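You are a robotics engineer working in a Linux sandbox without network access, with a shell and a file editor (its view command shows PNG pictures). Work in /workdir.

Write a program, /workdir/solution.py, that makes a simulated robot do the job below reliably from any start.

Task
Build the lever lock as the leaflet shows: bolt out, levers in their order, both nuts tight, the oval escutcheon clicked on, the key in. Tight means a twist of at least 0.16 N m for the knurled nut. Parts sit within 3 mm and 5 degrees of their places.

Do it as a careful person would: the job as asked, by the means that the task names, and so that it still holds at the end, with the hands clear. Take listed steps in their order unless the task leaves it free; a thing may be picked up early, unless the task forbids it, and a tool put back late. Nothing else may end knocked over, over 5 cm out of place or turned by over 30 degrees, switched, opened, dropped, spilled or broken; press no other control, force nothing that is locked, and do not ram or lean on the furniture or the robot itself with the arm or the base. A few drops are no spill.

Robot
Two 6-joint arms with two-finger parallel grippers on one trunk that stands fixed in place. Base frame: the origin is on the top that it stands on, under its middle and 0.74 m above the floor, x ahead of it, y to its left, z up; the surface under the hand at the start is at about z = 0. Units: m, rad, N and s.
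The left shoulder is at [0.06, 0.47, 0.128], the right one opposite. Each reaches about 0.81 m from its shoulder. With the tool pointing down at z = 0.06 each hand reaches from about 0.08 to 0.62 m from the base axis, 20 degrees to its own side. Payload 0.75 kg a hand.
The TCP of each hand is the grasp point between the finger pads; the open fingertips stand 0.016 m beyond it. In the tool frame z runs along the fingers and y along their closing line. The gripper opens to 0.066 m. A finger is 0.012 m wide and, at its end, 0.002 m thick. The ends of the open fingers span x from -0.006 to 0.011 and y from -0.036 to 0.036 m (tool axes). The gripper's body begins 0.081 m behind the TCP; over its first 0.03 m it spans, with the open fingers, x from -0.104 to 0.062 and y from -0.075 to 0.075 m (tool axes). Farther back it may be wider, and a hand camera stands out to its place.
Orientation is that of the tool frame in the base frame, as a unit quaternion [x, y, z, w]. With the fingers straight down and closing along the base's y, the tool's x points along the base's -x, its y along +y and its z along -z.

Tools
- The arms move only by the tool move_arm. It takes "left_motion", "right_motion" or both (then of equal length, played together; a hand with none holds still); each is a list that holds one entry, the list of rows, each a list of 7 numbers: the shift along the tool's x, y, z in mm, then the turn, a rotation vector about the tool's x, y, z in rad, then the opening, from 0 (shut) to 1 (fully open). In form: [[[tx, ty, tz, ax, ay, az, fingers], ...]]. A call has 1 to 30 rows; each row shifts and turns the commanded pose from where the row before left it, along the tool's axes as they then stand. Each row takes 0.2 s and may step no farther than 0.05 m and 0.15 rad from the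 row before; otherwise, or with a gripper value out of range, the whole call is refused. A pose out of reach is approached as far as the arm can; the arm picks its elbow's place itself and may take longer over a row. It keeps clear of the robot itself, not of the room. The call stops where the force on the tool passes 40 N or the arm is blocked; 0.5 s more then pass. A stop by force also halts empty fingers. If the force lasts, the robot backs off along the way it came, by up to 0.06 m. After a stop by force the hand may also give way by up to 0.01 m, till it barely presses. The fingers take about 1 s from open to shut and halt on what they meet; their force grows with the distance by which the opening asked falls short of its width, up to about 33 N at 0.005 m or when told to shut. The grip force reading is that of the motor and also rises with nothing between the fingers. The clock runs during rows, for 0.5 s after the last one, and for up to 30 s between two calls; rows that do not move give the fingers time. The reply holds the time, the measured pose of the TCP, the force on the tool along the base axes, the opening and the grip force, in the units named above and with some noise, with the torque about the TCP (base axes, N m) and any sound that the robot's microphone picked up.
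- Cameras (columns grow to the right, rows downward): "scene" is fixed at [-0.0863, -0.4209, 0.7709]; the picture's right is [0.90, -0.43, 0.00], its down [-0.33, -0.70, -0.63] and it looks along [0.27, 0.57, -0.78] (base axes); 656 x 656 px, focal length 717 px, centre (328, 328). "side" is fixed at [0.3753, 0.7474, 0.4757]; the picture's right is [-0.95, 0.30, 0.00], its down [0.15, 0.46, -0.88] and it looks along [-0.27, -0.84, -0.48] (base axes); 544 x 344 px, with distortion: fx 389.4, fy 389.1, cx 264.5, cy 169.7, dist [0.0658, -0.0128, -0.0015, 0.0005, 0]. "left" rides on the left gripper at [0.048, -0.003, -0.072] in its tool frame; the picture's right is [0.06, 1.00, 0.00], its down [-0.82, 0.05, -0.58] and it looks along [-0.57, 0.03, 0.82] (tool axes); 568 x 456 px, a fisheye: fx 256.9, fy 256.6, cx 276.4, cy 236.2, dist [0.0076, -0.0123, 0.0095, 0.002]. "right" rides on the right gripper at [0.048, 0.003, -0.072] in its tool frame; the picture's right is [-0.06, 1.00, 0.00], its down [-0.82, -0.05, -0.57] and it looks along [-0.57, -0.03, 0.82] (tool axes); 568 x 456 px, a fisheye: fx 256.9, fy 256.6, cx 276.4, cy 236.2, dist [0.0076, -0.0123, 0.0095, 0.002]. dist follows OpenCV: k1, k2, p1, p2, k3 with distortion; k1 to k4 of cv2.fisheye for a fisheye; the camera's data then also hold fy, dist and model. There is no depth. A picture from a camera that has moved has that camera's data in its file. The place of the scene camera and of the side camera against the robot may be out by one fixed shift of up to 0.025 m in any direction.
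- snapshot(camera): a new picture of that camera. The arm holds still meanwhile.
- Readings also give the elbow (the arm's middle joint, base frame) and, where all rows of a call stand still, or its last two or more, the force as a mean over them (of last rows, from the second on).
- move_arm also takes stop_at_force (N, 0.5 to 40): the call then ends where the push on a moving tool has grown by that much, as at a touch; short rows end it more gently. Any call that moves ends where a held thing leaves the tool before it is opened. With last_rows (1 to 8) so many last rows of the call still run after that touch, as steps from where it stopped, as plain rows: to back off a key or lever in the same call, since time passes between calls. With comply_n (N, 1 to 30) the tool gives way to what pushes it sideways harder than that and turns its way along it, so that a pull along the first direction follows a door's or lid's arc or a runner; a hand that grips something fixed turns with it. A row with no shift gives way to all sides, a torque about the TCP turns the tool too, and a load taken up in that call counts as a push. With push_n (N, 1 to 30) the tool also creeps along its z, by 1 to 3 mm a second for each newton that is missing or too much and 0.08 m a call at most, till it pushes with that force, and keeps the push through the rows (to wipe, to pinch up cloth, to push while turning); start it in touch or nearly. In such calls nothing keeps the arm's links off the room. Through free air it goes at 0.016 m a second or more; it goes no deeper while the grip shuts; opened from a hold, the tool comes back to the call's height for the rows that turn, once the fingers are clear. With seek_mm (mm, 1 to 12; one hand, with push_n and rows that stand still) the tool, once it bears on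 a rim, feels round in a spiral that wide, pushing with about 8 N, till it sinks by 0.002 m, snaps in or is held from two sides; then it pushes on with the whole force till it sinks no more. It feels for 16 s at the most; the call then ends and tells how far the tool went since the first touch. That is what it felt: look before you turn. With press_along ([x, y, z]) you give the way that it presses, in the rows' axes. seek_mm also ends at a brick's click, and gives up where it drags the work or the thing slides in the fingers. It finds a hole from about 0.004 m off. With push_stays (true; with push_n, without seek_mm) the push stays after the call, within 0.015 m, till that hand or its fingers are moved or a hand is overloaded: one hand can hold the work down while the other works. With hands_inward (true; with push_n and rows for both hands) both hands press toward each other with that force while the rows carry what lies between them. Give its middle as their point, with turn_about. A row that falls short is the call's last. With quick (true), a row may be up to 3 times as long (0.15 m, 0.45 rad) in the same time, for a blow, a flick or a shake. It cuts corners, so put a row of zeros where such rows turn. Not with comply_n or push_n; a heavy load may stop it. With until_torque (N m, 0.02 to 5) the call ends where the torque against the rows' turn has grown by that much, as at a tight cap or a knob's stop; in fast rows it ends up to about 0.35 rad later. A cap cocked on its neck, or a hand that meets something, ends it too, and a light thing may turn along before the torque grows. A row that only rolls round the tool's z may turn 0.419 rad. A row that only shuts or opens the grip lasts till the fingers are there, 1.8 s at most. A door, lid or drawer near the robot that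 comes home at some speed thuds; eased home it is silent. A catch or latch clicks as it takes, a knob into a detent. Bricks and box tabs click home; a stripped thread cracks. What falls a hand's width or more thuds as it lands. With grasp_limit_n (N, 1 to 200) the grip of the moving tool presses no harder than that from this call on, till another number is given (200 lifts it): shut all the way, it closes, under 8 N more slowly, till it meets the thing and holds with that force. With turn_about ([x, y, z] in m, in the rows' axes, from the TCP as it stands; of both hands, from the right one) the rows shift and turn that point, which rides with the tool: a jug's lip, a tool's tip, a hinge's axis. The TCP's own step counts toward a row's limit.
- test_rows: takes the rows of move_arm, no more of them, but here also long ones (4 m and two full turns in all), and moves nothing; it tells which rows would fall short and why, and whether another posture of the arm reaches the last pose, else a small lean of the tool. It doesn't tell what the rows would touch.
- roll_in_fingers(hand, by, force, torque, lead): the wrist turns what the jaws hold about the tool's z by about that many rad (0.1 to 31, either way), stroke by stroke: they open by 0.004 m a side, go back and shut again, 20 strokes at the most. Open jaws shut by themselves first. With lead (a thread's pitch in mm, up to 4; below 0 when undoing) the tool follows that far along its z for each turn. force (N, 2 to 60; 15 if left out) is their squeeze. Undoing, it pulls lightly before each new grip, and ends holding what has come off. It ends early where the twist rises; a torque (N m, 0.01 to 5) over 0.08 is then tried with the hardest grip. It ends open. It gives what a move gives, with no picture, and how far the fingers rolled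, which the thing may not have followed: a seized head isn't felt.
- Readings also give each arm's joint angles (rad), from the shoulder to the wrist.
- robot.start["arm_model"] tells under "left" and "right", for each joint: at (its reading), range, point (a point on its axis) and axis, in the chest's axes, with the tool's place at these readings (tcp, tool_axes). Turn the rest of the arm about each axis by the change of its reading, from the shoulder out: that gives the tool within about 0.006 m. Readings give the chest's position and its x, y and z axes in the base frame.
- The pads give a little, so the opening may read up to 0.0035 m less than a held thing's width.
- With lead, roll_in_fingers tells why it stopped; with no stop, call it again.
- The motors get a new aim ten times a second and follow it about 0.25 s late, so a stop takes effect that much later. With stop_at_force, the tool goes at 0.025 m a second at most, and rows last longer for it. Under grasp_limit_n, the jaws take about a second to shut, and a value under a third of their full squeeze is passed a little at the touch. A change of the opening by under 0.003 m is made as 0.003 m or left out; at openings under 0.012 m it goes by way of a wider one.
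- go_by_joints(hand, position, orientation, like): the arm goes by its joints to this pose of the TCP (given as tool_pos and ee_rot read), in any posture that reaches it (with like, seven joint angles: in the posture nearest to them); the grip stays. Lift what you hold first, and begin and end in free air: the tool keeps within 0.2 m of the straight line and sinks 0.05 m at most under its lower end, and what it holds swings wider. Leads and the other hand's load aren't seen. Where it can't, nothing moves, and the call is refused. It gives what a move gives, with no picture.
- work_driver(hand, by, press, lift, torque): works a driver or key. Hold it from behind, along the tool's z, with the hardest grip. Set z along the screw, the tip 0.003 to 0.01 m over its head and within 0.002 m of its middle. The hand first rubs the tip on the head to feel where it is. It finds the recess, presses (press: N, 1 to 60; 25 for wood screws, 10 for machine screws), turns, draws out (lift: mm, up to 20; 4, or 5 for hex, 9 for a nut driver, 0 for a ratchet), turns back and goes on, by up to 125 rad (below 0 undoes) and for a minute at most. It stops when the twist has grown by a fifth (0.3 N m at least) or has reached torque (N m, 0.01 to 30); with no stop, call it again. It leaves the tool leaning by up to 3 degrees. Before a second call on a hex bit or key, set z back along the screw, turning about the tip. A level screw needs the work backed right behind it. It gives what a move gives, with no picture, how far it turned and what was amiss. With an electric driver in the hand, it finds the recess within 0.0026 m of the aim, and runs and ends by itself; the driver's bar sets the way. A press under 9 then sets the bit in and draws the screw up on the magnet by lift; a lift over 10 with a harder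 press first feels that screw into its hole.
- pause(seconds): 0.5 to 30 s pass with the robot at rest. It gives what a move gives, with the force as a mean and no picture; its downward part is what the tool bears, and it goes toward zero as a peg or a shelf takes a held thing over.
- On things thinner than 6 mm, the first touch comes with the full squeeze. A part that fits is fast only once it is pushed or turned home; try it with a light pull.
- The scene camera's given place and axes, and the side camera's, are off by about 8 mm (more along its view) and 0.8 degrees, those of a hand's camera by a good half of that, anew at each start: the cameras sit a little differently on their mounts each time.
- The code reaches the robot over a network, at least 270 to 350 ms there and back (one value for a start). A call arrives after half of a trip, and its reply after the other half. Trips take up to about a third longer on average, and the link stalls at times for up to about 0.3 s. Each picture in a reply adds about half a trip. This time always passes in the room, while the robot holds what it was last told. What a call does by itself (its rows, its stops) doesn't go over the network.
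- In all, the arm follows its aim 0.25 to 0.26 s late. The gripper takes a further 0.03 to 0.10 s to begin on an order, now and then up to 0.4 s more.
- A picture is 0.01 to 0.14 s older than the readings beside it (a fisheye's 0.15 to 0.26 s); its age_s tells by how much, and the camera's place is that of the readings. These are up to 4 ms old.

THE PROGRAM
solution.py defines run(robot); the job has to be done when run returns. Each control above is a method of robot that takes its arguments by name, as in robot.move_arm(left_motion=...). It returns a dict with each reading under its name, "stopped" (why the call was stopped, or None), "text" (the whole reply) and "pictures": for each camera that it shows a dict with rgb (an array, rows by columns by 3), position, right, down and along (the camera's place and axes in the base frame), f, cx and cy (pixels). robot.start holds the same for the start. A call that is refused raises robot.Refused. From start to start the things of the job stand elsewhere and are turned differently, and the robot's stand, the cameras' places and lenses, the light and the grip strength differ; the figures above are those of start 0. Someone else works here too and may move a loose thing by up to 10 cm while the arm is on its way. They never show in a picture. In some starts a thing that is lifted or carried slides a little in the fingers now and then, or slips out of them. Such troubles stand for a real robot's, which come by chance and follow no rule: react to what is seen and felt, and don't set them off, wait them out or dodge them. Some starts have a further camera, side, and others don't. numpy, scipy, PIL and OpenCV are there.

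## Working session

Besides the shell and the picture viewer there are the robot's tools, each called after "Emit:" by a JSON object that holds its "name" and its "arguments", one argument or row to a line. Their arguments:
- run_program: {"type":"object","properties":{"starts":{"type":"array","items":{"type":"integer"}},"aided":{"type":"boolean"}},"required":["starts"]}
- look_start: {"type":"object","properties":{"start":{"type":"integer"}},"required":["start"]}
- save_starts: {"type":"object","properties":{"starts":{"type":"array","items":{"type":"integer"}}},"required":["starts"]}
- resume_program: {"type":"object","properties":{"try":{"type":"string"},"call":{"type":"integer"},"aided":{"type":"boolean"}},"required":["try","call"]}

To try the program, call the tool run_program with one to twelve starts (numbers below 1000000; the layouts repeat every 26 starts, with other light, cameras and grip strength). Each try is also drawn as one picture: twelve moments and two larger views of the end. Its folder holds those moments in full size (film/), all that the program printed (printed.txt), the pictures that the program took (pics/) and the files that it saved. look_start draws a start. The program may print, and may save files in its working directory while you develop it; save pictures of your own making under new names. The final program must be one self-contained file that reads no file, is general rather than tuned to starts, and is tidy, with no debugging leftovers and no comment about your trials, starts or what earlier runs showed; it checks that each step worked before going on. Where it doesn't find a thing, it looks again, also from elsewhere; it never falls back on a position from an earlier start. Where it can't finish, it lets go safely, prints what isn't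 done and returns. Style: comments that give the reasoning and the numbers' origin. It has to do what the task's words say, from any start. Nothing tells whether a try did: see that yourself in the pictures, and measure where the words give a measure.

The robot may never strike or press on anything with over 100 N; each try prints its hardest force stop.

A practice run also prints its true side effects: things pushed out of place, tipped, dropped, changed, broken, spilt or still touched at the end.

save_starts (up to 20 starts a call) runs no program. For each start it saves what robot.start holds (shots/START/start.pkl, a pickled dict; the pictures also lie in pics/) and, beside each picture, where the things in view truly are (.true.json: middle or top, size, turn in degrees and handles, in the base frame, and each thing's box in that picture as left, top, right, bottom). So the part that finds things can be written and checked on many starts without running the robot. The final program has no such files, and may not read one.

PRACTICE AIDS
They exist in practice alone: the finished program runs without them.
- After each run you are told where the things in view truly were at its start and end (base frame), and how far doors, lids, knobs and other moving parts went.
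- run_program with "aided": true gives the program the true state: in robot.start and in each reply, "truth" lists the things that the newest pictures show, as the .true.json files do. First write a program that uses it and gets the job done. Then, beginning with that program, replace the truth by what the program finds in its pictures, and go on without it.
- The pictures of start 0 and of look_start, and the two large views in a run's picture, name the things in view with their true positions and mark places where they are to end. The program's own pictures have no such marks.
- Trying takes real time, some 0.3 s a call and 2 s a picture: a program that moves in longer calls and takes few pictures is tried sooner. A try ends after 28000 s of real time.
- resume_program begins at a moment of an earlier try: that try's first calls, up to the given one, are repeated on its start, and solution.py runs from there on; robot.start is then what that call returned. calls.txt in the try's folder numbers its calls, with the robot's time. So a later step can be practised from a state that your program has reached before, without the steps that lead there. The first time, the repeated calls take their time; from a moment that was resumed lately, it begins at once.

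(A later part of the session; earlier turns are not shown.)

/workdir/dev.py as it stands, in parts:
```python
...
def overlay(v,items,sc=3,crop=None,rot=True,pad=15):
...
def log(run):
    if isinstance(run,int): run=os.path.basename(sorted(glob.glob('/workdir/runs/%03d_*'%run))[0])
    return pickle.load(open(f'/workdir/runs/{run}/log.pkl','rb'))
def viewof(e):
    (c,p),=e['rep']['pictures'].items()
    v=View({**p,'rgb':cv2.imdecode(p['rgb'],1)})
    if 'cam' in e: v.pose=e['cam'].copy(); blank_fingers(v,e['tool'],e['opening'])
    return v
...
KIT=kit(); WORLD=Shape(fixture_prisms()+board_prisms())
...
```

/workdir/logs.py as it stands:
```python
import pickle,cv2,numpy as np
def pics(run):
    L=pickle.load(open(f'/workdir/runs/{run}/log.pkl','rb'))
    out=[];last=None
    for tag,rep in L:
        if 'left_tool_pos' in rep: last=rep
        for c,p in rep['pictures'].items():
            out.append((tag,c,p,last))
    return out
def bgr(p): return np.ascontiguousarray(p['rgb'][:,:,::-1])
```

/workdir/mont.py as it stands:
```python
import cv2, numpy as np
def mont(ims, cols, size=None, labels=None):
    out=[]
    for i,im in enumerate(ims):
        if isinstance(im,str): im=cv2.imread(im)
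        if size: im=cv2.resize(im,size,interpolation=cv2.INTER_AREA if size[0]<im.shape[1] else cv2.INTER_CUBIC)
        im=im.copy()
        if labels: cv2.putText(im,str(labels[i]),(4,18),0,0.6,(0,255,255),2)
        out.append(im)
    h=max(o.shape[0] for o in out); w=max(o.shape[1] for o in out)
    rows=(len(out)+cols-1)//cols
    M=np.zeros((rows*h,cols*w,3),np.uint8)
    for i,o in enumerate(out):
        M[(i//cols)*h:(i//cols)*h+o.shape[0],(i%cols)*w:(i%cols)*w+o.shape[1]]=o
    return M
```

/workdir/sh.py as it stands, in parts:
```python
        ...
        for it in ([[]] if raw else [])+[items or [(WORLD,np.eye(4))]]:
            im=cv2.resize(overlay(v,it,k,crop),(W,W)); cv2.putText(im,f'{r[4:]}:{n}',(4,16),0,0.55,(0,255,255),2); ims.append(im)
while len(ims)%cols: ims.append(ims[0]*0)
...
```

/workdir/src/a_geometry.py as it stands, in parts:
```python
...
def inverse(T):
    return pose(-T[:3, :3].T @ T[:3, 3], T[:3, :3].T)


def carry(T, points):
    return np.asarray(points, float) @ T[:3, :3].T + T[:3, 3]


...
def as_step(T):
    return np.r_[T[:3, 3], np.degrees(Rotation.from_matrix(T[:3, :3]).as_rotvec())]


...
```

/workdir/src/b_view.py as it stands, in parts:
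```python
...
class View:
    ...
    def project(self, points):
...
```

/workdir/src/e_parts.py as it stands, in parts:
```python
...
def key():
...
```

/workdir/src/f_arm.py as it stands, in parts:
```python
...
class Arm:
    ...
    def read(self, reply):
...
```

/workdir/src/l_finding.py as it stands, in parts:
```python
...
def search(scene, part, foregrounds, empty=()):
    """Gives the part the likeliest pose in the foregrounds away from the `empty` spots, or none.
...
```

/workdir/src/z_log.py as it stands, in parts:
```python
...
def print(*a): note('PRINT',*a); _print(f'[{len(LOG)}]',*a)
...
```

```bash
cd /workdir && cat sec.sh && ./sec.sh 028_start183 632 712 'xxxx' 170 | cut -c1-200 | head -90
```

```text
#!/bin/bash
# sec.sh run from to [grep -v pattern]
awk -v a=$2 -v b=$3 '{n=substr($1,2,length($1)-2)+0; if (n>=a && n<=b) print}' runs/$1/notes.txt | grep -Ev "${4:-world}" | sed 's/  */ /g' | cut -c1-${5:-170}
[632] move 5.1 miss [ 0.08 -1.04 2.38] 0.24deg F [0.1, 0.1, 1.2] open 43.8
[633] move 2.6 miss [-0.5 -0.26 1.06] 0.12deg F [0.1, 0.3, -0.3] open 43.8
[634] grip 0 -> 26.8 32.9
[635] move 40.0 miss [-0.78 1.41 -3.84] 0.91deg F [-0.4, 4.0, -1.3] open 26.8
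[636] world 0.62 n65 jump [ 0.03 -0.38 -0.24 -0.01 0.03 0.11]
[636] hand key 0.45 n167 SLID d [ 0.1 0.66 -0.16 1.66 0.24 -1.24] seat [ -67.83 -258.17 32.45 0.52 -1.78 0.15] 
[636] -- lead_in
[637] move 268.7 miss [-1.88 0.7 1.99] 1.20deg F [0.3, -1.6, -0.3] open 26.8
[638] world 0.61 n469 jump [-0.02 1.27 -0.73 -0.13 -0.07 -0.32]
[638] hand key 0.53 n166 SLID d [ 0.14 -0.2 -0. -0.14 0.01 -0.29] seat [-0.74 -0.87 48.24 -1.24 0.23 -0.23] 
[639] move 7.7 miss [ 2.28 1.33 -0.23] 0.16deg F [-0.1, 0.0, -0.7] open 26.8
[640] move 2.6 miss [ 0.02 0.48 -0.12] 0.12deg F [-0.3, 1.1, -0.8] open 26.8
[641] world 0.62 n503 jump [ 0.32 -0.13 0.16 0.05 0.06 -0.08]
[641] hand key 0.54 n167 SLID d [ 0. 0.04 -0.19 0.04 0.03 0.1 ] seat [-0.17 0.71 39.93 0.09 0. 0.09] 
[642] move 9.5 miss [ 0.42 -1.66 4.25] 0.84deg F [0.4, 0.2, 4.2] open 26.8
[643] world 0.62 n475 jump [-0.5 0.26 -0.21 -0.04 -0.08 0.02]
[643] hand key 0.58 n164 SLID d [-0.46 0.1 0.07 0.17 0.72 -0.09] seat [ 1.1 -3.87 35.13 -1.58 -0.33 0.34] 
[644] move 5.4 miss [-0.38 0.5 0.59] 0.45deg F [0.8, -0.4, -0.1] open 26.8
[645] world 0.62 n478 jump [ 0.01 -0.02 0.15 0. 0.01 -0.02]
[645] hand key 0.58 n165 SLID d [-0.17 -0. 0.09 -0.12 0.46 -0.22] seat [ 0.64 -4.18 41.01 -2.22 -0.28 0.55] 
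[646] move 1.0 miss [-0.42 -0.05 -0.75] 0.20deg F [-0.3, 0.6, -0.5] open 26.8
[647] world 0.63 n514 jump [ 0.05 -0.14 -0.04 0.02 0. -0.05]
[647] hand key 0.58 n165 SLID d [ 0.08 -0.02 -0.03 0.14 -0.22 0.3 ] seat [-0.57 0.53 39.76 0.41 0.03 0.26] 
[648] move 9.3 miss [ 0.88 -1.86 4.48] 0.76deg F [1.0, -1.7, 1.8] open 26.8
[649] world 0.62 n487 jump [-0. 0.23 -0.07 -0.03 -0.02 -0.05]
[649] hand key 0.58 n166 SLID d [ 0.26 -0.02 -0.03 -0.04 -1.48 -0.04] seat [ 1.63 -0.85 35.08 0.83 -0.35 -0.24] 
[650] move 5.4 miss [-0.07 1.18 -1.01] 0.36deg F [0.3, -0.6, -0.8] open 26.8
[651] world 0.61 n496 jump [ 0.09 -0.06 -0.01 0.02 0.02 -0.02]
[651] hand key 0.57 n168 SLID d [-0.02 -0.01 0.02 0.03 0.12 0.06] seat [ 1.64 0.58 39.47 0.93 -0.45 -0.43] 
[652] move 1.6 miss [ 1.27 -1.37 1.47] 0.44deg F [0.0, -2.9, -0.3] open 26.8
[653] move 2.4 miss [0.67 0.31 0.34] 0.14deg F [-0.1, -0.6, -0.2] open 26.8
[654] world 0.63 n483 jump [-0.18 -0.01 0.04 -0. -0.02 0.04]
[654] hand key 0.58 n169 SLID d [ 0.07 -0.04 -0.02 -0.05 -0.13 0.12] seat [ 0.78 0.29 40.9 0.15 -0.05 0.1 ] 
[655] move 10.4 miss [-0.89 -1.55 4.58] 0.87deg F [-1.0, -1.2, 2.0] open 26.8
[656] world 0.62 n480 jump [ 0.18 0.11 0.06 -0.01 0.04 -0. ]
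[656] hand key 0.59 n170 SLID d [ 0.12 -0.01 -0.02 0.02 -1.22 -0.12] seat [-0.78 -0.95 34.94 0.4 0. 0.01] 
[657] move 5.6 miss [ 0.62 -0.4 1.1 ] 0.27deg F [0.3, -0.8, -0.3] open 26.8
[658] world 0.62 n473 jump [-0.16 -0.09 -0.03 0.01 -0.02 -0.02]
[658] hand key 0.58 n170 SLID d [ 0.15 0.04 -0.06 0.02 -0.35 -0.06] seat [-0.22 -1.35 41.74 0.59 -0.03 0.21] 
[659] move 2.6 miss [-0.4 -0.82 1.24] 0.11deg F [0.9, -1.5, 0.8] open 26.8
[660] move 1.5 miss [-1.07 0.48 -0.82] 0.40deg F [0.3, 0.7, -1.1] open 26.8
[661] move 1.4 miss [ 0.71 -0.47 2.29] 0.55deg F [0.2, -0.6, 0.3] open 26.8
[662] move 2.4 miss [-0.29 0.27 -0.68] 0.17deg F [0.8, -0.1, 0.4] open 26.8
[663] world 0.62 n475 jump [-0.02 0.25 -0.08 -0.04 -0.01 -0.01]
[663] hand key 0.59 n170 SLID d [ 0.02 -0. -0.06 0.04 0.02 0.08] seat [-0.04 0.43 39.85 0.12 0.01 0.05] 
[664] move 9.4 miss [ 0.07 -1.85 4.71] 0.71deg F [0.1, -1.0, 2.7] open 26.8
[665] world 0.60 n472 jump [ 0.31 -0.33 0.21 0.07 0.06 -0.03]
[665] hand key 0.60 n170 SLID d [ 0.25 -0.07 0.21 -0.09 -1.72 0.13] seat [-0.78 -0.18 35.13 1.11 0.41 0.15] 
[666] move 5.4 miss [-0.84 0.08 -1.47] 0.29deg F [-1.0, -0.3, -0.7] open 26.8
[667] world 0.62 n461 jump [-0. 0.29 -0.06 -0.05 -0.01 -0. ]
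[667] hand key 0.62 n172 SLID d [ 0.11 0.03 -0.17 0.05 -0.25 -0.05] seat [-1.53 0.14 38.98 1.38 0.52 -0.04] 
[668] move 2.5 miss [-0.61 0.05 -1.09] 0.32deg F [-0.5, -0.9, -0.5] open 26.8
[669] move 1.2 miss [ 0.83 -0.29 0.51] 0.07deg F [1.2, -0.3, -0.8] open 26.8
[670] move 1.0 miss [ 0.6 -0.12 0.13] 0.22deg F [0.6, -0.4, 0.6] open 26.8
[671] world 0.63 n454 jump [-0.11 0.07 -0.1 -0.01 -0.01 0.02]
[671] hand key 0.59 n172 SLID d [-0.02 0.01 -0.04 0.05 0.06 0.16] seat [ 0.75 -0.13 40.73 0.02 -0.04 0.34] 
[672] move 10.3 miss [ 1.57 -1.86 4.48] 0.75deg F [0.1, -1.1, 2.8] open 26.8
[673] world 0.63 n445 jump [-0.19 -0.18 0.01 0.03 -0.02 0. ]
[673] hand key 0.52 n171 SLID d [-0.03 0.01 0.29 0.01 -0.04 -0.08] seat [ 1.85 -2.76 35.36 -0.63 -0.31 0.17] 
[674] move 5.1 miss [-0.66 0.08 -0.42] 0.22deg F [0.7, -1.0, 0.1] open 26.8
[675] world 0.62 n446 jump [ 0.1 0.27 -0.06 -0.03 0.01 -0.02]
[675] hand key 0.57 n175 SLID d [ 0.5 0.01 -0.32 -0.05 -1.77 -0.07] seat [ 1.27 -0.55 39.95 1.15 -0.19 -0.13] 
[676] move 2.5 miss [-0.02 -0.06 0.09] 0.10deg F [0.8, -1.6, 0.7] open 26.8
[677] world 0.61 n446 jump [ 0.19 0. -0.03 0.01 0.02 -0.07]
[677] hand key 0.59 n175 SLID d [-0.01 -0.02 -0.03 -0.06 -0.01 -0.07] seat [-0.03 0.06 40.48 -0.03 0.02 0.02] 
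[678] move 10.0 miss [ 0.58 -1. 4.74] 0.75deg F [-0.2, -1.3, 1.4] open 26.8
[679] world 0.62 n437 jump [-0.1 -0.07 0.11 0.02 -0.01 0.01]
[679] hand key 0.51 n174 SLID d [-0.2 0.04 0.41 0.13 0.37 0.11] seat [ 1.06 -2.26 35.52 -1.04 -0.39 0.22] 
[680] move 5.0 miss [ 0.22 0.36 -0.23] 0.23deg F [0.6, -0.3, -0.5] open 26.8
[681] world 0.61 n441 jump [ 0.31 -0.55 0.11 0.11 0.07 -0.03]
[681] hand key 0.51 n174 SLID d [-0.22 0.03 0.13 0.15 0.59 -0.01] seat [ 0.91 -2.13 40.04 -1.5 -0.54 0.1 ] 
[682] move 0.6 miss [ 0.6 0.36 -0.52] 0.24deg F [1.0, -1.4, -1.3] open 26.8
[683] world 0.61 n444 jump [-0.33 0.64 -0.3 -0.11 -0.07 -0.02]
[683] hand key 0.54 n174 SLID d [ 0.27 -0.07 -0.13 -0.18 -0.78 -0.01] seat [ 1.08 1.12 40.39 0.79 0.18 0.12] 
[684] move 1.3 miss [ 0.68 -0.44 0.34] 0.34deg F [-0.1, -0.8, -0.5] open 26.8
[685] move 0.9 miss [-0.73 2.04 -0.89] 0.31deg F [-0.9, -0.8, -0.8] open 26.8
[686] move 2.3 miss [-0.12 0.36 -0.37] 0.23deg F [1.3, 0.3, -0.2] open 26.8
[687] world 0.60 n444 jump [ 0.13 0.22 -0.04 -0.03 0.02 -0.01]
[687] hand key 0.53 n174 SLID d [-0.18 0.04 0.05 0.09 0.23 -0.02] seat [ 0.38 0.23 40.04 -0.3 -0.23 -0.1 ] 
[688] move 9.5 miss [-1.01 -1.99 4.49] 0.91deg F [0.5, -0.2, 3.1] open 26.8
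[689] world 0.61 n438 jump [-0.21 -0.21 0.01 0.03 -0.02 0.02]
[689] hand key 0.55 n175 SLID d [ 0.3 0.03 0.33 -0.01 -1.14 -0.04] seat [-1.04 -1.83 35.54 0.27 -0.12 0.21] 
[690] move 5.0 miss [ 0.53 -0.51 0.91] 0.37deg F [1.6, -2.0, -0.1] open 26.8
[691] world 0.60 n435 jump [ 0.7 -0.51 0.31 0.12 0.13 -0.03]
[691] hand key 0.52 n175 SLID d [-0.27 -0. 0.24 0.11 0.78 0.23] seat [-1.37 -2.84 40.86 -0.57 0.13 0.74] 
[692] move 2.4 miss [-0.74 0.03 0.77] 0.20deg F [-0.7, -0.4, 0.0] open 26.8
[693] move 1.1 miss [ 0.28 1.35 -1.16] 0.31deg F [0.0, -0.3, -1.0] open 26.8
[694] move 1.8 miss [1.48 0.29 0.59] 0.31deg F [0.8, 0.2, -0.1] open 26.8
[695] move 1.6 miss [ 0.28 -0.33 0.47] 0.14deg F [-0.6, -0.7, 0.2] open 26.8
[696] world 0.61 n428 jump [-1.21 1.13 -0.55 -0.23 -0.23 0.03]
```

```bash
cd /workdir && cat > k1.py <<'E'
from dev import *
ims=[]
for a in sys.argv[1:]:
    r,ns=a.split(':'); L=log(r)
    for n in map(int,ns.split(',')):
        e=L[n-1]; v=viewof(e); T=e['fits'][-1][1]; key=KIT[-1]; esc=KIT[-2]
        c=v.project(carry(key.seat,np.array([[-4,0,38.]])))[0]; h=22
        crop=(c[0]-h,c[1]-h,c[0]+h,c[1]+h); W=380
        eye=carry(inverse(key.seat),v.eye)
        print(r,n,'eye',eye,'key',as_step(inverse(key.seat)@T))
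        for it in ([],[(key.shape,T),(esc.shape,esc.seat)]):
            im=cv2.resize(overlay(v,it,W/(2*h),crop),(W,W)); cv2.putText(im,f'{r[4:]}:{n}',(4,16),0,0.55,(0,255,255),2); ims.append(im)
cols=4
while len(ims)%cols: ims.append(ims[0]*0)
cv2.imwrite('v/a.png',np.vstack([np.hstack(ims[i:i+cols]) for i in range(0,len(ims),cols)]))
E
python3 k1.py 028_start183:643,649,656,665,677,689; for s in 196 204 192 201 186; do echo $s; grep "hand key" runs/028_start$s/notes.txt | sed 's/  */ /g' | cut -c1-150 | tail -9; done
```

```text
028_start183 643 eye [ -3.08  84.98 158.  ] key [ 1.1  -3.87 35.13 -1.58 -0.33  0.34]
028_start183 649 eye [ -1.83  83.8  159.72] key [ 1.63 -0.85 35.08  0.83 -0.35 -0.24]
028_start183 656 eye [ -3.94  85.62 157.1 ] key [-0.78 -0.95 34.94  0.4   0.    0.01]
028_start183 665 eye [ -3.39  86.52 155.07] key [-0.78 -0.18 35.13  1.11  0.41  0.15]
028_start183 677 eye [ -3.45  90.88 155.56] key [-0.03  0.06 40.48 -0.03  0.02  0.02]
028_start183 689 eye [ -4.76  88.3  149.39] key [-1.04 -1.83 35.54  0.27 -0.12  0.21]
196
[497] hand key 0.48 n152 SLID d [0.01 0.21 2.04 1.84 1.21 0.01] seat [ -66.74 -260.91 34.76 -1.05 -1.37 1.03] 
[499] hand key 0.56 n154 SLID d [-0.09 0.08 0.06 0.26 -0.19 0.18] seat [-0.32 1.28 49.08 -0.55 0.04 -0.03] 
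[504] hand key 0.63 n153 SLID d [-0.15 0.04 0.16 -0.01 0.33 -0.17] seat [-1.04 0.84 41.43 -0.37 0.06 -0.06] 
[507] hand key 0.61 n153 SLID d [ 0.13 -0.01 -0.14 -0.01 0.02 -0.15] seat [-0.55 0.37 40.4 0.02 -0.02 -0.33] 
[509] hand key 0.62 n149 SLID d [ 0.24 0.08 -0.24 0.17 -0.45 -0.05] seat [-0.2 0.09 30.08 0.47 -0.25 -0.42] 
[511] hand key 0.61 n136 SLID d [ 0.07 -0.09 -0.06 -0.34 0.18 -0.61] seat [-0.69 -0.85 21.22 -0.07 0.13 -0.78] 
[513] hand key 0.57 n104 SLID d [-0.31 -0.15 0.23 -0.06 1.21 1.07] seat [-0.7 -1.65 -0.17 -1.19 0.44 0.9 ] 
204
[531] hand key 0.45 n167 SLID d [-0.21 -0.13 -0.07 0.63 0.3 -0.76] seat [ -67.55 -256.42 30.83 0.34 -0.75 -0.49] 
[533] hand key 0.57 n166 SLID d [-0.12 0.25 0.33 0.27 -0.05 -0.41] seat [-0.79 -1.68 49.78 -1.35 -0.26 -0.27] 
[538] hand key 0.54 n166 SLID d [ 0.06 0. -0.13 0.04 -0.01 0.09] seat [-0.45 0.03 41.66 -0.02 -0.09 0. ] 
[540] hand key 0.59 n151 SLID d [-0.08 -0.07 0.07 -0.04 0. -0.03] seat [-0.6 1.28 29.39 0.2 0.08 0.15] 
[542] hand key 0.62 n143 SLID d [ 0.07 -0.01 -0.06 0.18 0.18 0.31] seat [ 0.12 1.14 20.14 0.17 0.01 0.37] 
[544] hand key 0.59 n114 SLID d [ 0.16 0.04 0.01 0.04 -0.53 0.03] seat [-0.2 0.68 1.21 0.46 0.02 0.12] 
192
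[597] hand key 0.39 n163 SLID d [ 1.55 0.26 1.89 0.72 0.63 -0.09] seat [ -66.52 -259.84 30.74 0. -0.78 -0.32] 
[599] hand key 0.51 n164 SLID d [-0.21 0.06 0.24 0.77 0.08 -0.58] seat [-0.08 1.77 48.99 -0.8 -0.35 -0.37] 
[602] hand key 0.51 n163 SLID d [-0.23 -0.02 -0.65 -0.01 0.43 -0.02] seat [ 0.95 -0.9 40.28 -0.59 -0.22 -0.11] 
[604] hand key 0.49 n163 SLID d [-0.06 -0.01 0.02 -0.02 0.14 -0.02] seat [ 0.15 0.62 39.52 -0.02 0.08 0.13] 
[606] hand key 0.50 n157 SLID d [-0.12 0.01 0.32 0.12 0.07 -0.39] seat [ 0.54 -0.42 31.36 -0.2 -0.41 -0.31] 
[608] hand key 0.50 n141 SLID d [ 0.53 -0.39 -0.08 -0.51 -1.65 0.2 ] seat [-0.96 1.49 21.72 1.63 0.44 -0.4 ] 
[610] hand key 0.47 n114 SLID d [ 0.37 0.27 -0.04 0.22 -0.11 -0.06] seat [-0.42 -1.23 1. -0.07 -0.31 -0. ] 
201
[501] hand key 0.32 n157 SLID d [ 0.09 0.15 0.05 1.31 -0.58 -0.95] seat [ -67.15 -256.71 30.19 1.32 -1.44 -1.35] 
[503] hand key 0.41 n156 SLID d [-0.09 0.02 0.08 0.35 1.03 -0.02] seat [-0.73 -1.06 46.78 -1.96 -0.32 0.17] 
[507] hand key 0.49 n155 SLID d [-0.11 0.08 0.04 0.12 0.97 0.38] seat [-0.26 -1.14 40.68 -1.05 0.11 0.59] 
[509] hand key 0.51 n155 SLID d [ 0.15 0.07 -0.07 0.04 0.04 -0.13] seat [ 0.47 0.11 39.81 0.09 0.09 -0.07] 
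[511] hand key 0.46 n155 SLID d [-0.15 0.06 0.17 -0.12 0.1 -0.24] seat [-0.89 -1.98 31.71 -0.23 -0.07 -0.44] 
[513] hand key 0.47 n138 SLID d [ 0.14 -0.06 -0.24 0.06 -0.08 0.17] seat [-0.55 -0.88 22.8 0.09 -0.05 -0.23] 
[515] hand key 0.47 n108 SLID d [ 0.03 -0.02 0.06 -0.13 -1.1 -0.46] seat [ 0.31 -0.46 0.98 1.04 -0.23 -0.84] 
186
[584] hand key 0.52 n149 SLID d [ 0.59 0.2 0.57 1.3 -0.14 -0.48] seat [ -66.11 -259.83 37.87 -0.18 -1.32 0.56] 
[586] hand key 0.64 n148 SLID d [ 0.02 0.07 -0.05 0.14 0.12 -0.08] seat [-1.5 0.21 46.73 -0.68 -0.08 -0.76] 
[590] hand key 0.65 n148 SLID d [ 0.02 0.01 -0.06 -0.09 0.06 -0.29] seat [-0.07 0.44 39.94 -0.05 0.18 -0.32] 
[592] hand key 0.54 n151 SLID d [ 0.28 0.17 0.63 0.3 -2.02 0.37] seat [ 0.72 -1.63 35.78 1.36 -0.47 0.3 ] 
[594] hand key 0.61 n152 SLID d [ 0.42 -0.04 -0.31 -0.19 -1.4 -0.11] seat [ 1.9 0.7 40.76 2.75 -0.63 0.26] 
[599] hand key 0.66 n152 SLID d [-0.13 -0.07 0.05 -0.06 0.21 0.05] seat [ 0.27 0.25 40.31 -0.07 -0.3 -0.31] 
[601] hand key 0.62 n146 SLID d [-0.1 0.09 0.08 -0.12 0.58 -0.13] seat [ 0.48 -1.57 30.51 -0.64 0.09 -0.39] 
[603] hand key 0.67 n133 SLID d [-0.17 -0.02 0.03 0.07 0.56 0.07] seat [ 0.09 -1.39 20.46 -0.64 0.07 0.13] 
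[605] hand key 0.61 n102 SLID d [-0.1 -0.04 -0.03 -0.21 0.81 0.1 ] seat [-0.02 -2.32 -0.57 -1.09 0.2 -0.03] 
```

View /workdir/v/a.png

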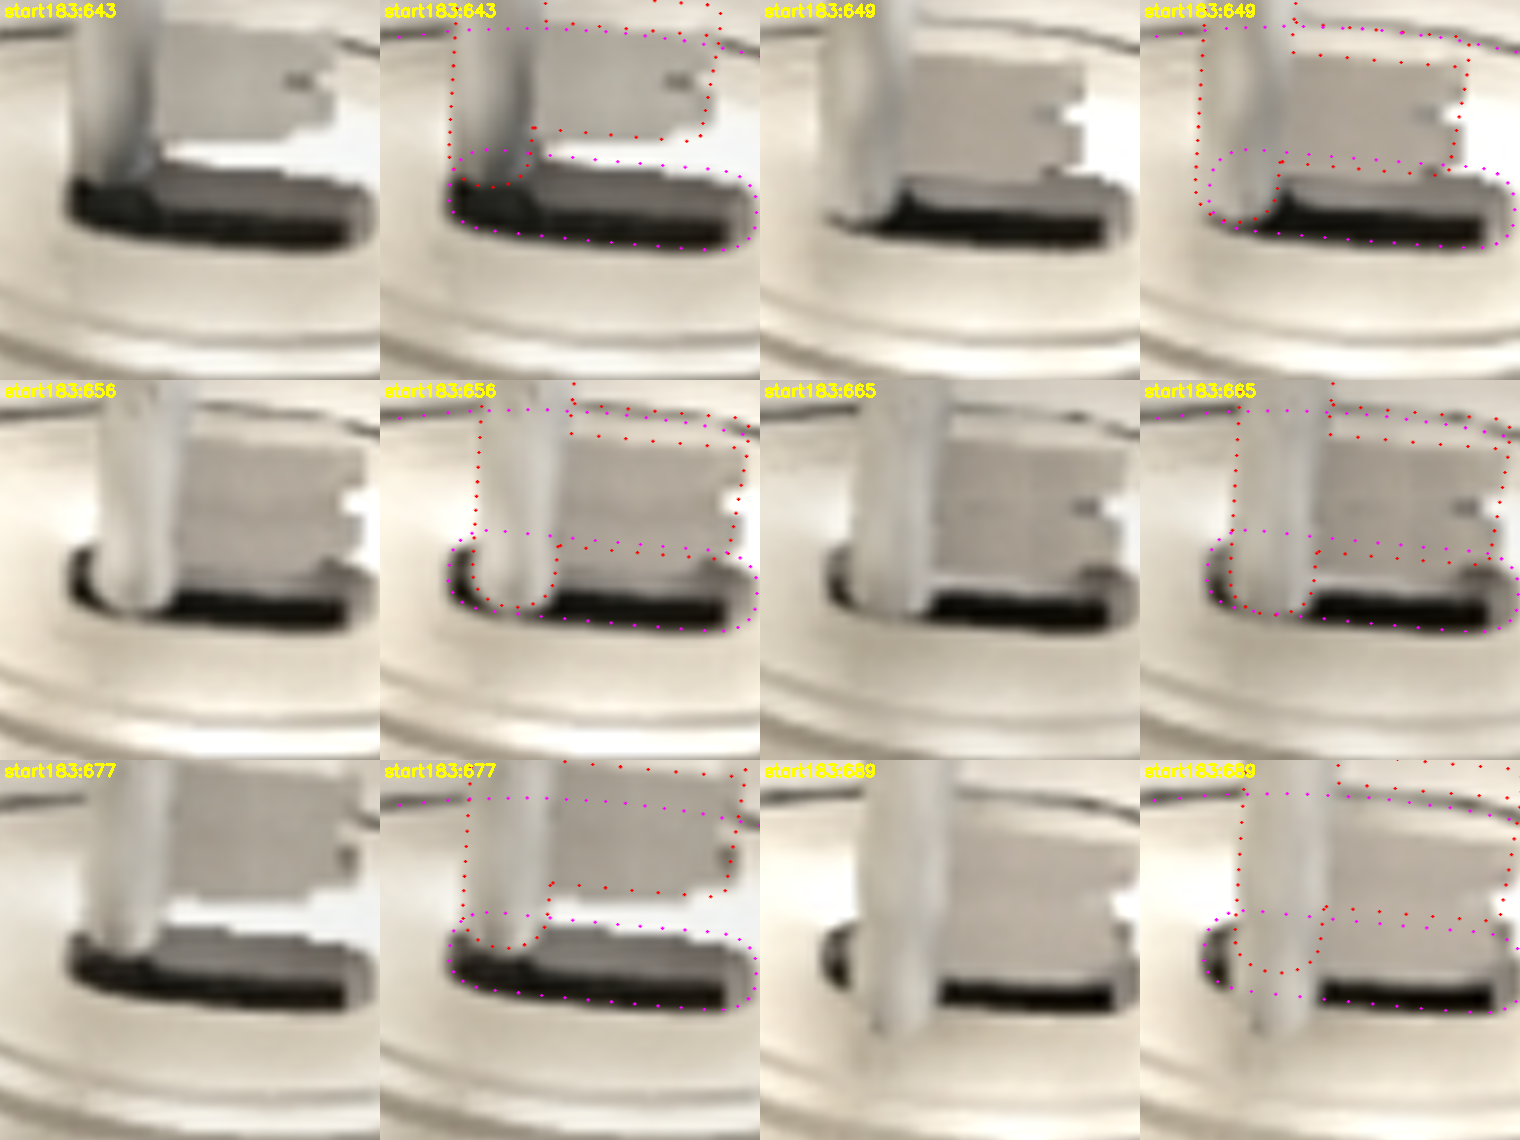

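```bash
cd /workdir && cat src/f_arm.py && cat > k2.py <<'E'
import glob,re,numpy as np
for d in sorted(glob.glob('runs/02[3-8]_start*')):
    try: L=open(d+'/notes.txt').read().split('\n')
    except: continue
    prev=None; mv=None; out=[]
    for l in L:
        l=re.sub(r'\s+',' ',l)
        m=re.search(r'move ([\d.]+) miss \[(.*?)\]',l)
        if m: mv=(float(m[1]),np.array(m[2].split(),float))
        m=re.search(r'hand key .* d \[(.*?)\] seat \[(.*?)\]',l)
        if m:
            s=np.array(m[2].split(),float); dd=np.array(m[1].split(),float)
            if prev is not None and np.hypot(*prev[:2])<3 and 38<prev[2]<46 and s[2]<37.5 and mv[0]>7:
                out.append('%s(%.1f %.1f|m%.1f %.1f %.1f|r%.1f)'%('IN ' if s[2]<32.5 else 'no ',s[0],s[1],*mv[1],dd[4]))
            prev=s
    if out: print(d[5:],len(out),' '.join(out)[:420])
E
python3 k2.py
```

```text
# --------------------------------------------------------------------------------------
# An arm: where its tool truly is, and how to get it somewhere in spite of friction
# --------------------------------------------------------------------------------------

# Friction holds a joint until its command is this far ahead (rad); measured by reversing it.
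BAND = np.array([6, 9, 7, 2.5, 2, 6]) / 1000
STIFFNESS = np.array([200, 280, 175, 80, 80, 80])       # N m per rad, from pushes on the cap
LEVERAGE = np.array([400, 400, 350, 200, 200, 60])      # mm that the work moves per rad, roughly
STRAIGHT = 0.27                     # the robot stretches its elbow no farther than this (rad)
WANDER = 0.003                      # the part of a reading's error that changes with posture (rad)
UPSET = np.diag(np.r_[3, 3, 1, [0.006] * 6, [WANDER] * 6] ** 2)     # added doubt when the board is not where expected


class Trouble(Exception):
    """A step did not go as it should."""


class NoWay(Trouble):
    """The hand cannot get there from where it is."""


class Arm:
    """The true joint angles are taken as the readings plus a fixed and a wandering error. A
    Kalman filter learns both, and where the base stands, from every picture of the board."""

    def __init__(self, robot, hand):
        self.robot, self.hand = robot, hand
        self.chain = Chain(robot.start, hand)
        self.mount = None           # the camera's pose in the tool frame
        self.state = np.r_[0, 0, TABLE, np.zeros(12)]
        self.cov = np.diag(np.r_[30, 30, 3, [0.03] * 6, [WANDER] * 6] ** 2)
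        self.band, self.slack = BAND.copy(), np.zeros(6)
        self.fingers = WIDEST       # the opening asked for
        self.held = self.hold = self.width = None       # a part, the tool's pose in its frame, its width
        self.anchor = None          # that pose as it was first seen, or last seen to change
        self.anchor_opening = None  # and the opening then
        self.heard = ""
        self.read(robot.start)
        self.q_seen = self.q

    def read(self, reply):
        # The tool's position is given more finely than the angles are, so it refines them.
        q = np.array(reply[self.hand + "_joint angles"])[MOVING]
        T, J = self.chain.jacobian(q)
        self.q = q + np.linalg.pinv(J[:3]) @ (1000 * np.array(reply[self.hand + "_tool_pos"]) - T[:3, 3])
        self.opening = 1000 * reply[self.hand + "_opening"]
        self.heard += str(reply.get("heard") or "")
        return reply

    def fading(self, q):
        """How much of the wandering error that was seen last still holds at q."""
        apart = (q - self.q_seen) ** 2
        return np.exp(-np.sqrt(apart + 0.2 * apart[:5].sum()) / 0.5)

    def error(self, q):
        return self.state[3:9] + self.fading(q) * self.state[9:]

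    def tool_at(self, q):
        return pose(self.state[:3]) @ self.chain.forward(q + self.error(q))

    @property
    def tool(self):
        return self.tool_at(self.q)

    def solve(self, target, near=None, room=1, opening=None):
        """The readings at which the tool is truly at the target, or None. Only the posture with
        the elbow up and the wrist bent down is used. Plans keep well away from limits and
        straight joints, so that corrections, which ask for less `room`, are always possible."""
        chain = self.chain
        target = pose(-self.state[:3]) @ target
        if near is None:
            near = np.array([chain.zero[0], 0.2, 1.4, 0, 1.5, 0])
            T, points, axes = chain.spread(near)
            now, then = T[:3, 3] - points[0], (target @ shift(z=-200))[:3, 3] - points[0]
            near[0] += axes[0, 2] * np.arctan2(cross2(now, then), now[:2] @ then[:2])
            T, _, axes = chain.spread(near)
            near[5] = axes[5] @ T[:3, 2] * np.radians(yaw_of(inverse(T) @ target))
        q = chain.solve(target, near)
        if q is None:
            return None
        q = q - self.error(q - self.error(q))
        q[5] = np.radians(wrap(np.degrees(q[5])))
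        spare = np.minimum(q - chain.limits[:, 0], chain.limits[:, 1] - q).min()
        spares = spare / 0.06, (q[2] - STRAIGHT) / 0.16, q[4] / 0.15, (2.3 - abs(q[3])) / 0.4, self.clearance(q, opening) / 8
        return q if min(spares) > room else None

    def clearance(self, q, opening=None):
        """How many mm the hand is from its own shoulder, and the forearm from the trunk, as the
        robot reckons it."""
        tool, joints, _ = self.chain.spread(q)
        points = carry(tool, np.vstack([*both_fingers(FINGER, opening or self.fingers or self.opening), GUARDED]))
        out = np.linalg.norm(points[:, :2] - joints[0, :2], axis=1)
        forearm = np.linalg.norm(np.linspace(joints[2], joints[4], 12)[:, :2], axis=1).min() - 45
        return min(forearm, *(np.maximum(out - radius, points[:, 2] - height).min() for radius, height in SHOULDER))

    def line(self, target, start=None, step=8):
        """Joint angles along the straight line from `start` to the target, or None."""
        path = [self.q if start is None else start]
        here = self.tool_at(path[0])
        way = as_step(inverse(here) @ target)
        count = int(np.linalg.norm(way) / step) + 1
        for i in range(count):
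            path.append(self.solve(here @ as_pose(way * (i + 1) / count), path[-1], 0.1))
            if path[-1] is None or np.abs(path[-1] - path[-2]).max() > 0.6:
                return None
        return path[1:]

    def play(self, commands, **options):
        """Sends the arm through the joint commands, of which the first is the present one.
        Gives whether they ran to their end."""
        poses = [self.chain.forward(command) for command in commands]
        steps = [as_step(inverse(a) @ b) for a, b in zip(poses, poses[1:])]
        rows = [np.r_[step[:3], np.radians(step[3:]), min(self.fingers / WIDEST, 1)].tolist() for step in steps]
        for i in range(0, len(rows), 30):
            reply = self.read(self.robot.move_arm(**{self.hand + "_motion": [rows[i:i + 30]]}, **options))
            if reply["stopped"] or "out of reach" in reply["text"]:
                return False
        return True

    def follow(self, path, stride=30, touching=False, **options):
        """Moves along a path of joint angles, eased at both ends, `stride` mm a row at most.
        Each moving joint's command runs ahead by its friction band and falls back at the end,
        so that the joint does not creep on. Gives whether the move ran to its end."""
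        path = np.array([self.q, *path])
        moving = np.ptp(path, axis=0) * LEVERAGE > 0.12
        path[:, ~moving] = self.q[~moving]
        steps = np.array([gap(*map(self.chain.forward, pair)) for pair in zip(path, path[1:])])
        # A row may turn by 8.6 degrees, which is worth 50 mm of shift.
        covered = np.r_[0, np.cumsum(np.maximum(steps[:, 0], 5.8 * steps[:, 1]) + 1e-6)]
        count = int(1.5 * covered[-1] / stride) + 2
        part = np.linspace(0, 1, count + 1)
        rows = np.column_stack([np.interp(covered[-1] * part ** 2 * (3 - 2 * part), covered, q) for q in path.T])
        ways = np.sign(np.diff(rows, axis=0))
        ahead = rows + self.band * np.vstack([ways[0], ways])
        done = self.play([self.q + self.slack, *ahead, ahead[-1], path[-1]], **options)
        miss = path[-1] - self.q
        if not done:
            self.slack = np.zeros(6)
        elif touching:
            self.slack = miss
        else:                       # a long move's miss is mostly the command's drift, a short one's friction
            friction = np.interp(covered[-1], (3, 30), (0.65, 0.25))
            self.slack = np.clip(np.where(moving, friction, 1) * miss, -self.band, self.band)
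            self.band = np.clip(self.band + 0.17 * np.clip(miss * ways[-1], -0.003, 0.003), 0.4 * BAND, 2 * BAND)
        return done

    def reach(self, target, within=np.inf, **options):
        """Goes straight to the target, and corrects till the readings are `within` mm of it; height
        and turn count half. It stops trying when something is in the way. Gives what is left."""
        miss = np.inf
        for _ in range(4):
            path = self.line(target)
            if path is None:
                raise Trouble("out of the %s arm's reach" % self.hand)
            if not self.follow(path, **options):
                raise Trouble("the %s hand was stopped" % self.hand)
            tool, before = self.tool, miss
            miss = np.linalg.norm([*(tool - target)[:3, 3] * (1, 1, 0.5), 0.5 * gap(tool, target)[1]])
            if miss < within or miss > max(0.8 * before, 2.5):
                break
        return miss

    def push(self, newtons):
        """How far the joints' commands have to be ahead for the tool to push straight down. As the
        joints are not equally soft, a command straight below it would also shove it sideways."""
        return -self.chain.jacobian(self.q)[1][2] * newtons / 1000 / STIFFNESS

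    def press(self, newtons):
        start, command = self.q + self.slack, self.q + self.push(newtons)
        done = self.play([*np.linspace(start, command, 5), command, command, command])
        self.slack = (command - self.q) * done

    def grip(self, opening):
        self.fingers = float(np.clip(opening, 0, WIDEST))
        self.play([self.q + self.slack] * 4)

    @property
    def holds(self):
        """Whether the part is still between the pads, which give by up to 3.5 mm."""
        return self.held is not None and self.opening > 0.6 and abs(self.opening + 1 - self.width) < 5

    def snapshot(self):
        return View(self.robot.snapshot(camera=self.hand)["pictures"][self.hand])

    def place(self, view):
        """Gives a picture just taken its camera's pose in the world."""
        view.pose = self.tool @ self.mount
        blank_fingers(view, self.tool, self.opening)
        return view

    def doubts(self, extra=0):
        """Brings the filter to the present posture. Gives how the world seems to move with each
        of the filter's unknowns, and the covariance of that seeming pose."""
        fade = np.r_[np.ones(9), self.fading(self.q)]
        self.state, self.q_seen = fade * self.state, self.q
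        self.cov = np.outer(fade, fade) * self.cov + np.diag(WANDER ** 2 * (1 - fade ** 2))
        _, points, axes = self.chain.spread(self.q + self.error(self.q))
        twists = np.vstack([np.cross(points + self.state[:3], axes).T, np.degrees(axes.T)])
        H = -np.c_[np.eye(6, 3), twists, twists]
        return H, H @ (self.cov + extra) @ H.T + doubt((0.1, 0.1, 0.1, 0.05, 0.05, 0.05), self.tool)

    def learn(self, view, world):
        """Takes in a fit of the world's fixed things to a picture just taken."""
        H, cov = self.doubts()
        gain = self.cov @ H.T @ np.linalg.inv(cov)
        self.cov = self.cov - gain @ (cov - world.cov) @ gain.T
        camera = inverse(world.pose) @ view.pose
        for _ in range(2):          # twice, as large first errors are not linear
            self.state = self.state + gain @ as_step(self.tool @ self.mount @ inverse(camera))
        view.pose = self.tool @ self.mount
023_start108 1 IN (-1.3 1.7|m-1.5 0.5 0.1|r-0.7)
023_start58 1 IN (-0.8 0.2|m-0.6 -0.4 1.0|r-0.5)
023_start61 1 IN (-0.8 -0.4|m-0.2 -0.1 -1.0|r0.5)
023_start67 1 IN (-0.4 -0.6|m-0.1 -0.9 -0.2|r-0.2)
023_start68 1 IN (-0.6 -0.8|m-0.8 0.6 -0.4|r0.9)
023_start71 1 IN (-0.4 -0.4|m-0.4 -1.1 -0.2|r-0.4)
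023_start75 6 IN (0.4 -2.2|m0.2 -1.0 0.6|r0.8) no (1.9 -0.9|m0.9 -1.4 4.3|r-0.9) no (0.4 -0.8|m-0.4 -0.6 2.4|r-0.3) no (0.5 -1.0|m-0.1 -0.9 2.6|r-0.4) no (-0.8 -1.2|m-0.7 0.3 1.7|r0.8) IN (-0.9 -2.2|m-0.1 -1.6 1.4|r0.7)
023_start76 2 IN (-0.7 -1.9|m-0.7 -1.4 1.7|r0.2) IN (0.5 -0.5|m0.1 0.3 0.8|r0.4)
024_start100 1 IN (0.1 -0.5|m0.1 -0.4 0.6|r0.1)
024_start103 8 IN (1.0 -2.0|m0.7 -1.2 1.3|r0.2) IN (1.7 -1.9|m1.1 -2.1 1.4|r-0.4) IN (1.7 -3.4|m1.6 -1.6 1.3|r1.1) IN (-0.3 -3.0|m-0.3 -1.2 1.7|r1.2) IN (-0.6 1.0|m-0.8 -0.4 1.4|r-1.4) IN (-1.3 -1.4|m-1.1 -0.6 1.3|r0.2) IN (0.7 -1.1|m0.7 -0.7 1.4|r0.5) IN (0.2 -1.3|m-0.1 -0.4 1.1|r0.6)
024_start87 1 IN (-0.6 -0.9|m-0.5 -0.1 -0.6|r0.5)
024_start89 1 IN (-0.1 -0.5|m-0.1 0.1 0.5|r0.4)
024_start91 11 no (1.1 -3.5|m0.7 -2.4 4.8|r0.2) IN (-0.2 2.0|m-0.1 0.1 -0.7|r-0.8) no (0.1 -2.8|m-0.9 -2.8 4.5|r-0.8) no (-0.1 -1.8|m0.0 -1.9 4.8|r-0.8) no (-0.0 -4.0|m-0.4 -3.4 4.8|r0.4) IN (0.6 -0.4|m0.6 -0.2 -0.6|r0.2) IN (0.8 -1.8|m0.5 -1.0 1.3|r0.4) no (0.8 -1.3|m0.5 -1.1 5.1|r-0.5) IN (0.1 -2.8|m0.4 -1.6 0.9|r0.5) no (-0.3 -0.9|m-0.4 -2.9 4.7|r-2.7) no (-0.1 -4.8|m0.4 -1.8 4.9|r1.4)
024_start95 1 IN (-0.0 -0.8|m0.2 -1.4 1.0|r-0.3)
024_start96 1 IN (0.2 0.3|m0.6 -0.1 -0.4|r0.2)
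025_start119 2 IN (-82.2 -9.2|m2.8 -1.3 1.4|r1.3) IN (0.3 -0.3|m0.9 1.3 -2.1|r1.8)
026_start130 1 IN (-0.2 -0.3|m0.1 0.4 0.1|r0.9)
026_start131 1 IN (-0.8 -0.9|m-0.9 -0.8 -0.5|r0.0)
026_start138 1 IN (-1.6 -1.5|m-1.3 0.1 -0.5|r1.2)
026_start141 1 IN (0.7 -0.3|m0.4 -0.5 1.6|r-0.1)
026_start142 2 no (0.3 -0.2|m0.4 -1.9 4.1|r-1.7) IN (-0.2 -0.9|m-0.3 -0.4 -0.0|r0.3)
026_start143 3 no (0.5 1.0|m-0.2 -0.3 2.2|r-0.9) no (-0.2 -2.7|m0.1 -2.4 5.3|r-0.4) IN (-0.1 -0.0|m0.2 0.6 0.5|r0.1)
026_start147 1 IN (-1.2 -0.9|m-1.2 0.0 -0.7|r0.7)
026_start148 1 IN (0.8 -0.8|m1.0 -0.5 -0.2|r0.1)
027_start155 1 IN (0.1 -1.3|m-0.1 -0.5 0.3|r0.0)
027_start161 2 no (-0.3 -2.0|m-0.4 -1.4 2.0|r0.0) IN (0.6 -0.7|m0.7 -1.6 -0.8|r-0.2)
027_start163 1 IN (-0.7 -0.2|m-0.7 -0.3 -0.1|r-0.2)
027_start165 1 IN (-0.5 -0.5|m0.2 -0.6 -0.6|r0.1)
027_start173 2 no (1.5 -3.8|m1.3 -3.2 5.3|r-0.0) IN (0.6 -0.4|m0.5 0.7 0.6|r0.4)
028_start183 12 no (1.1 -3.9|m0.4 -1.7 4.2|r0.7) no (1.6 -0.8|m0.9 -1.9 4.5|r-1.5) no (-0.8 -0.9|m-0.9 -1.6 4.6|r-1.2) no (-0.8 -0.2|m0.1 -1.9 4.7|r-1.7) no (1.9 -2.8|m1.6 -1.9 4.5|r-0.0) no (1.1 -2.3|m0.6 -1.0 4.7|r0.4) no (-1.0 -1.8|m-1.0 -2.0 4.5|r-1.1) no (-1.4 -0.7|m-0.9 -3.2 4.7|r-2.4) no (-0.1 -1.5|m-0.3 0.1 4.9|r-2.4) no (0.5 0.5|m-0.2 1.0 4.7|r-1.1) no (-2.4 3.1|m-0.4 1.3 2.6|r1.0) no (1.2 0.8|m0.6 1.1 5.1|r-0.9)
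028_start186 2 no (0.7 -1.6|m0.7 -3.6 4.6|r-2.0) IN (0.5 -1.6|m0.8 -0.6 0.0|r0.6)
028_start192 1 IN (0.5 -0.4|m-0.9 0.0 0.1|r0.1)
028_start196 1 IN (-0.2 0.1|m-0.4 -0.5 -0.2|r-0.5)
028_start201 1 IN (-0.9 -2.0|m-0.9 -1.6 0.8|r0.1)
028_start204 1 IN (-0.6 1.3|m-0.3 1.3 -1.9|r0.0)
```

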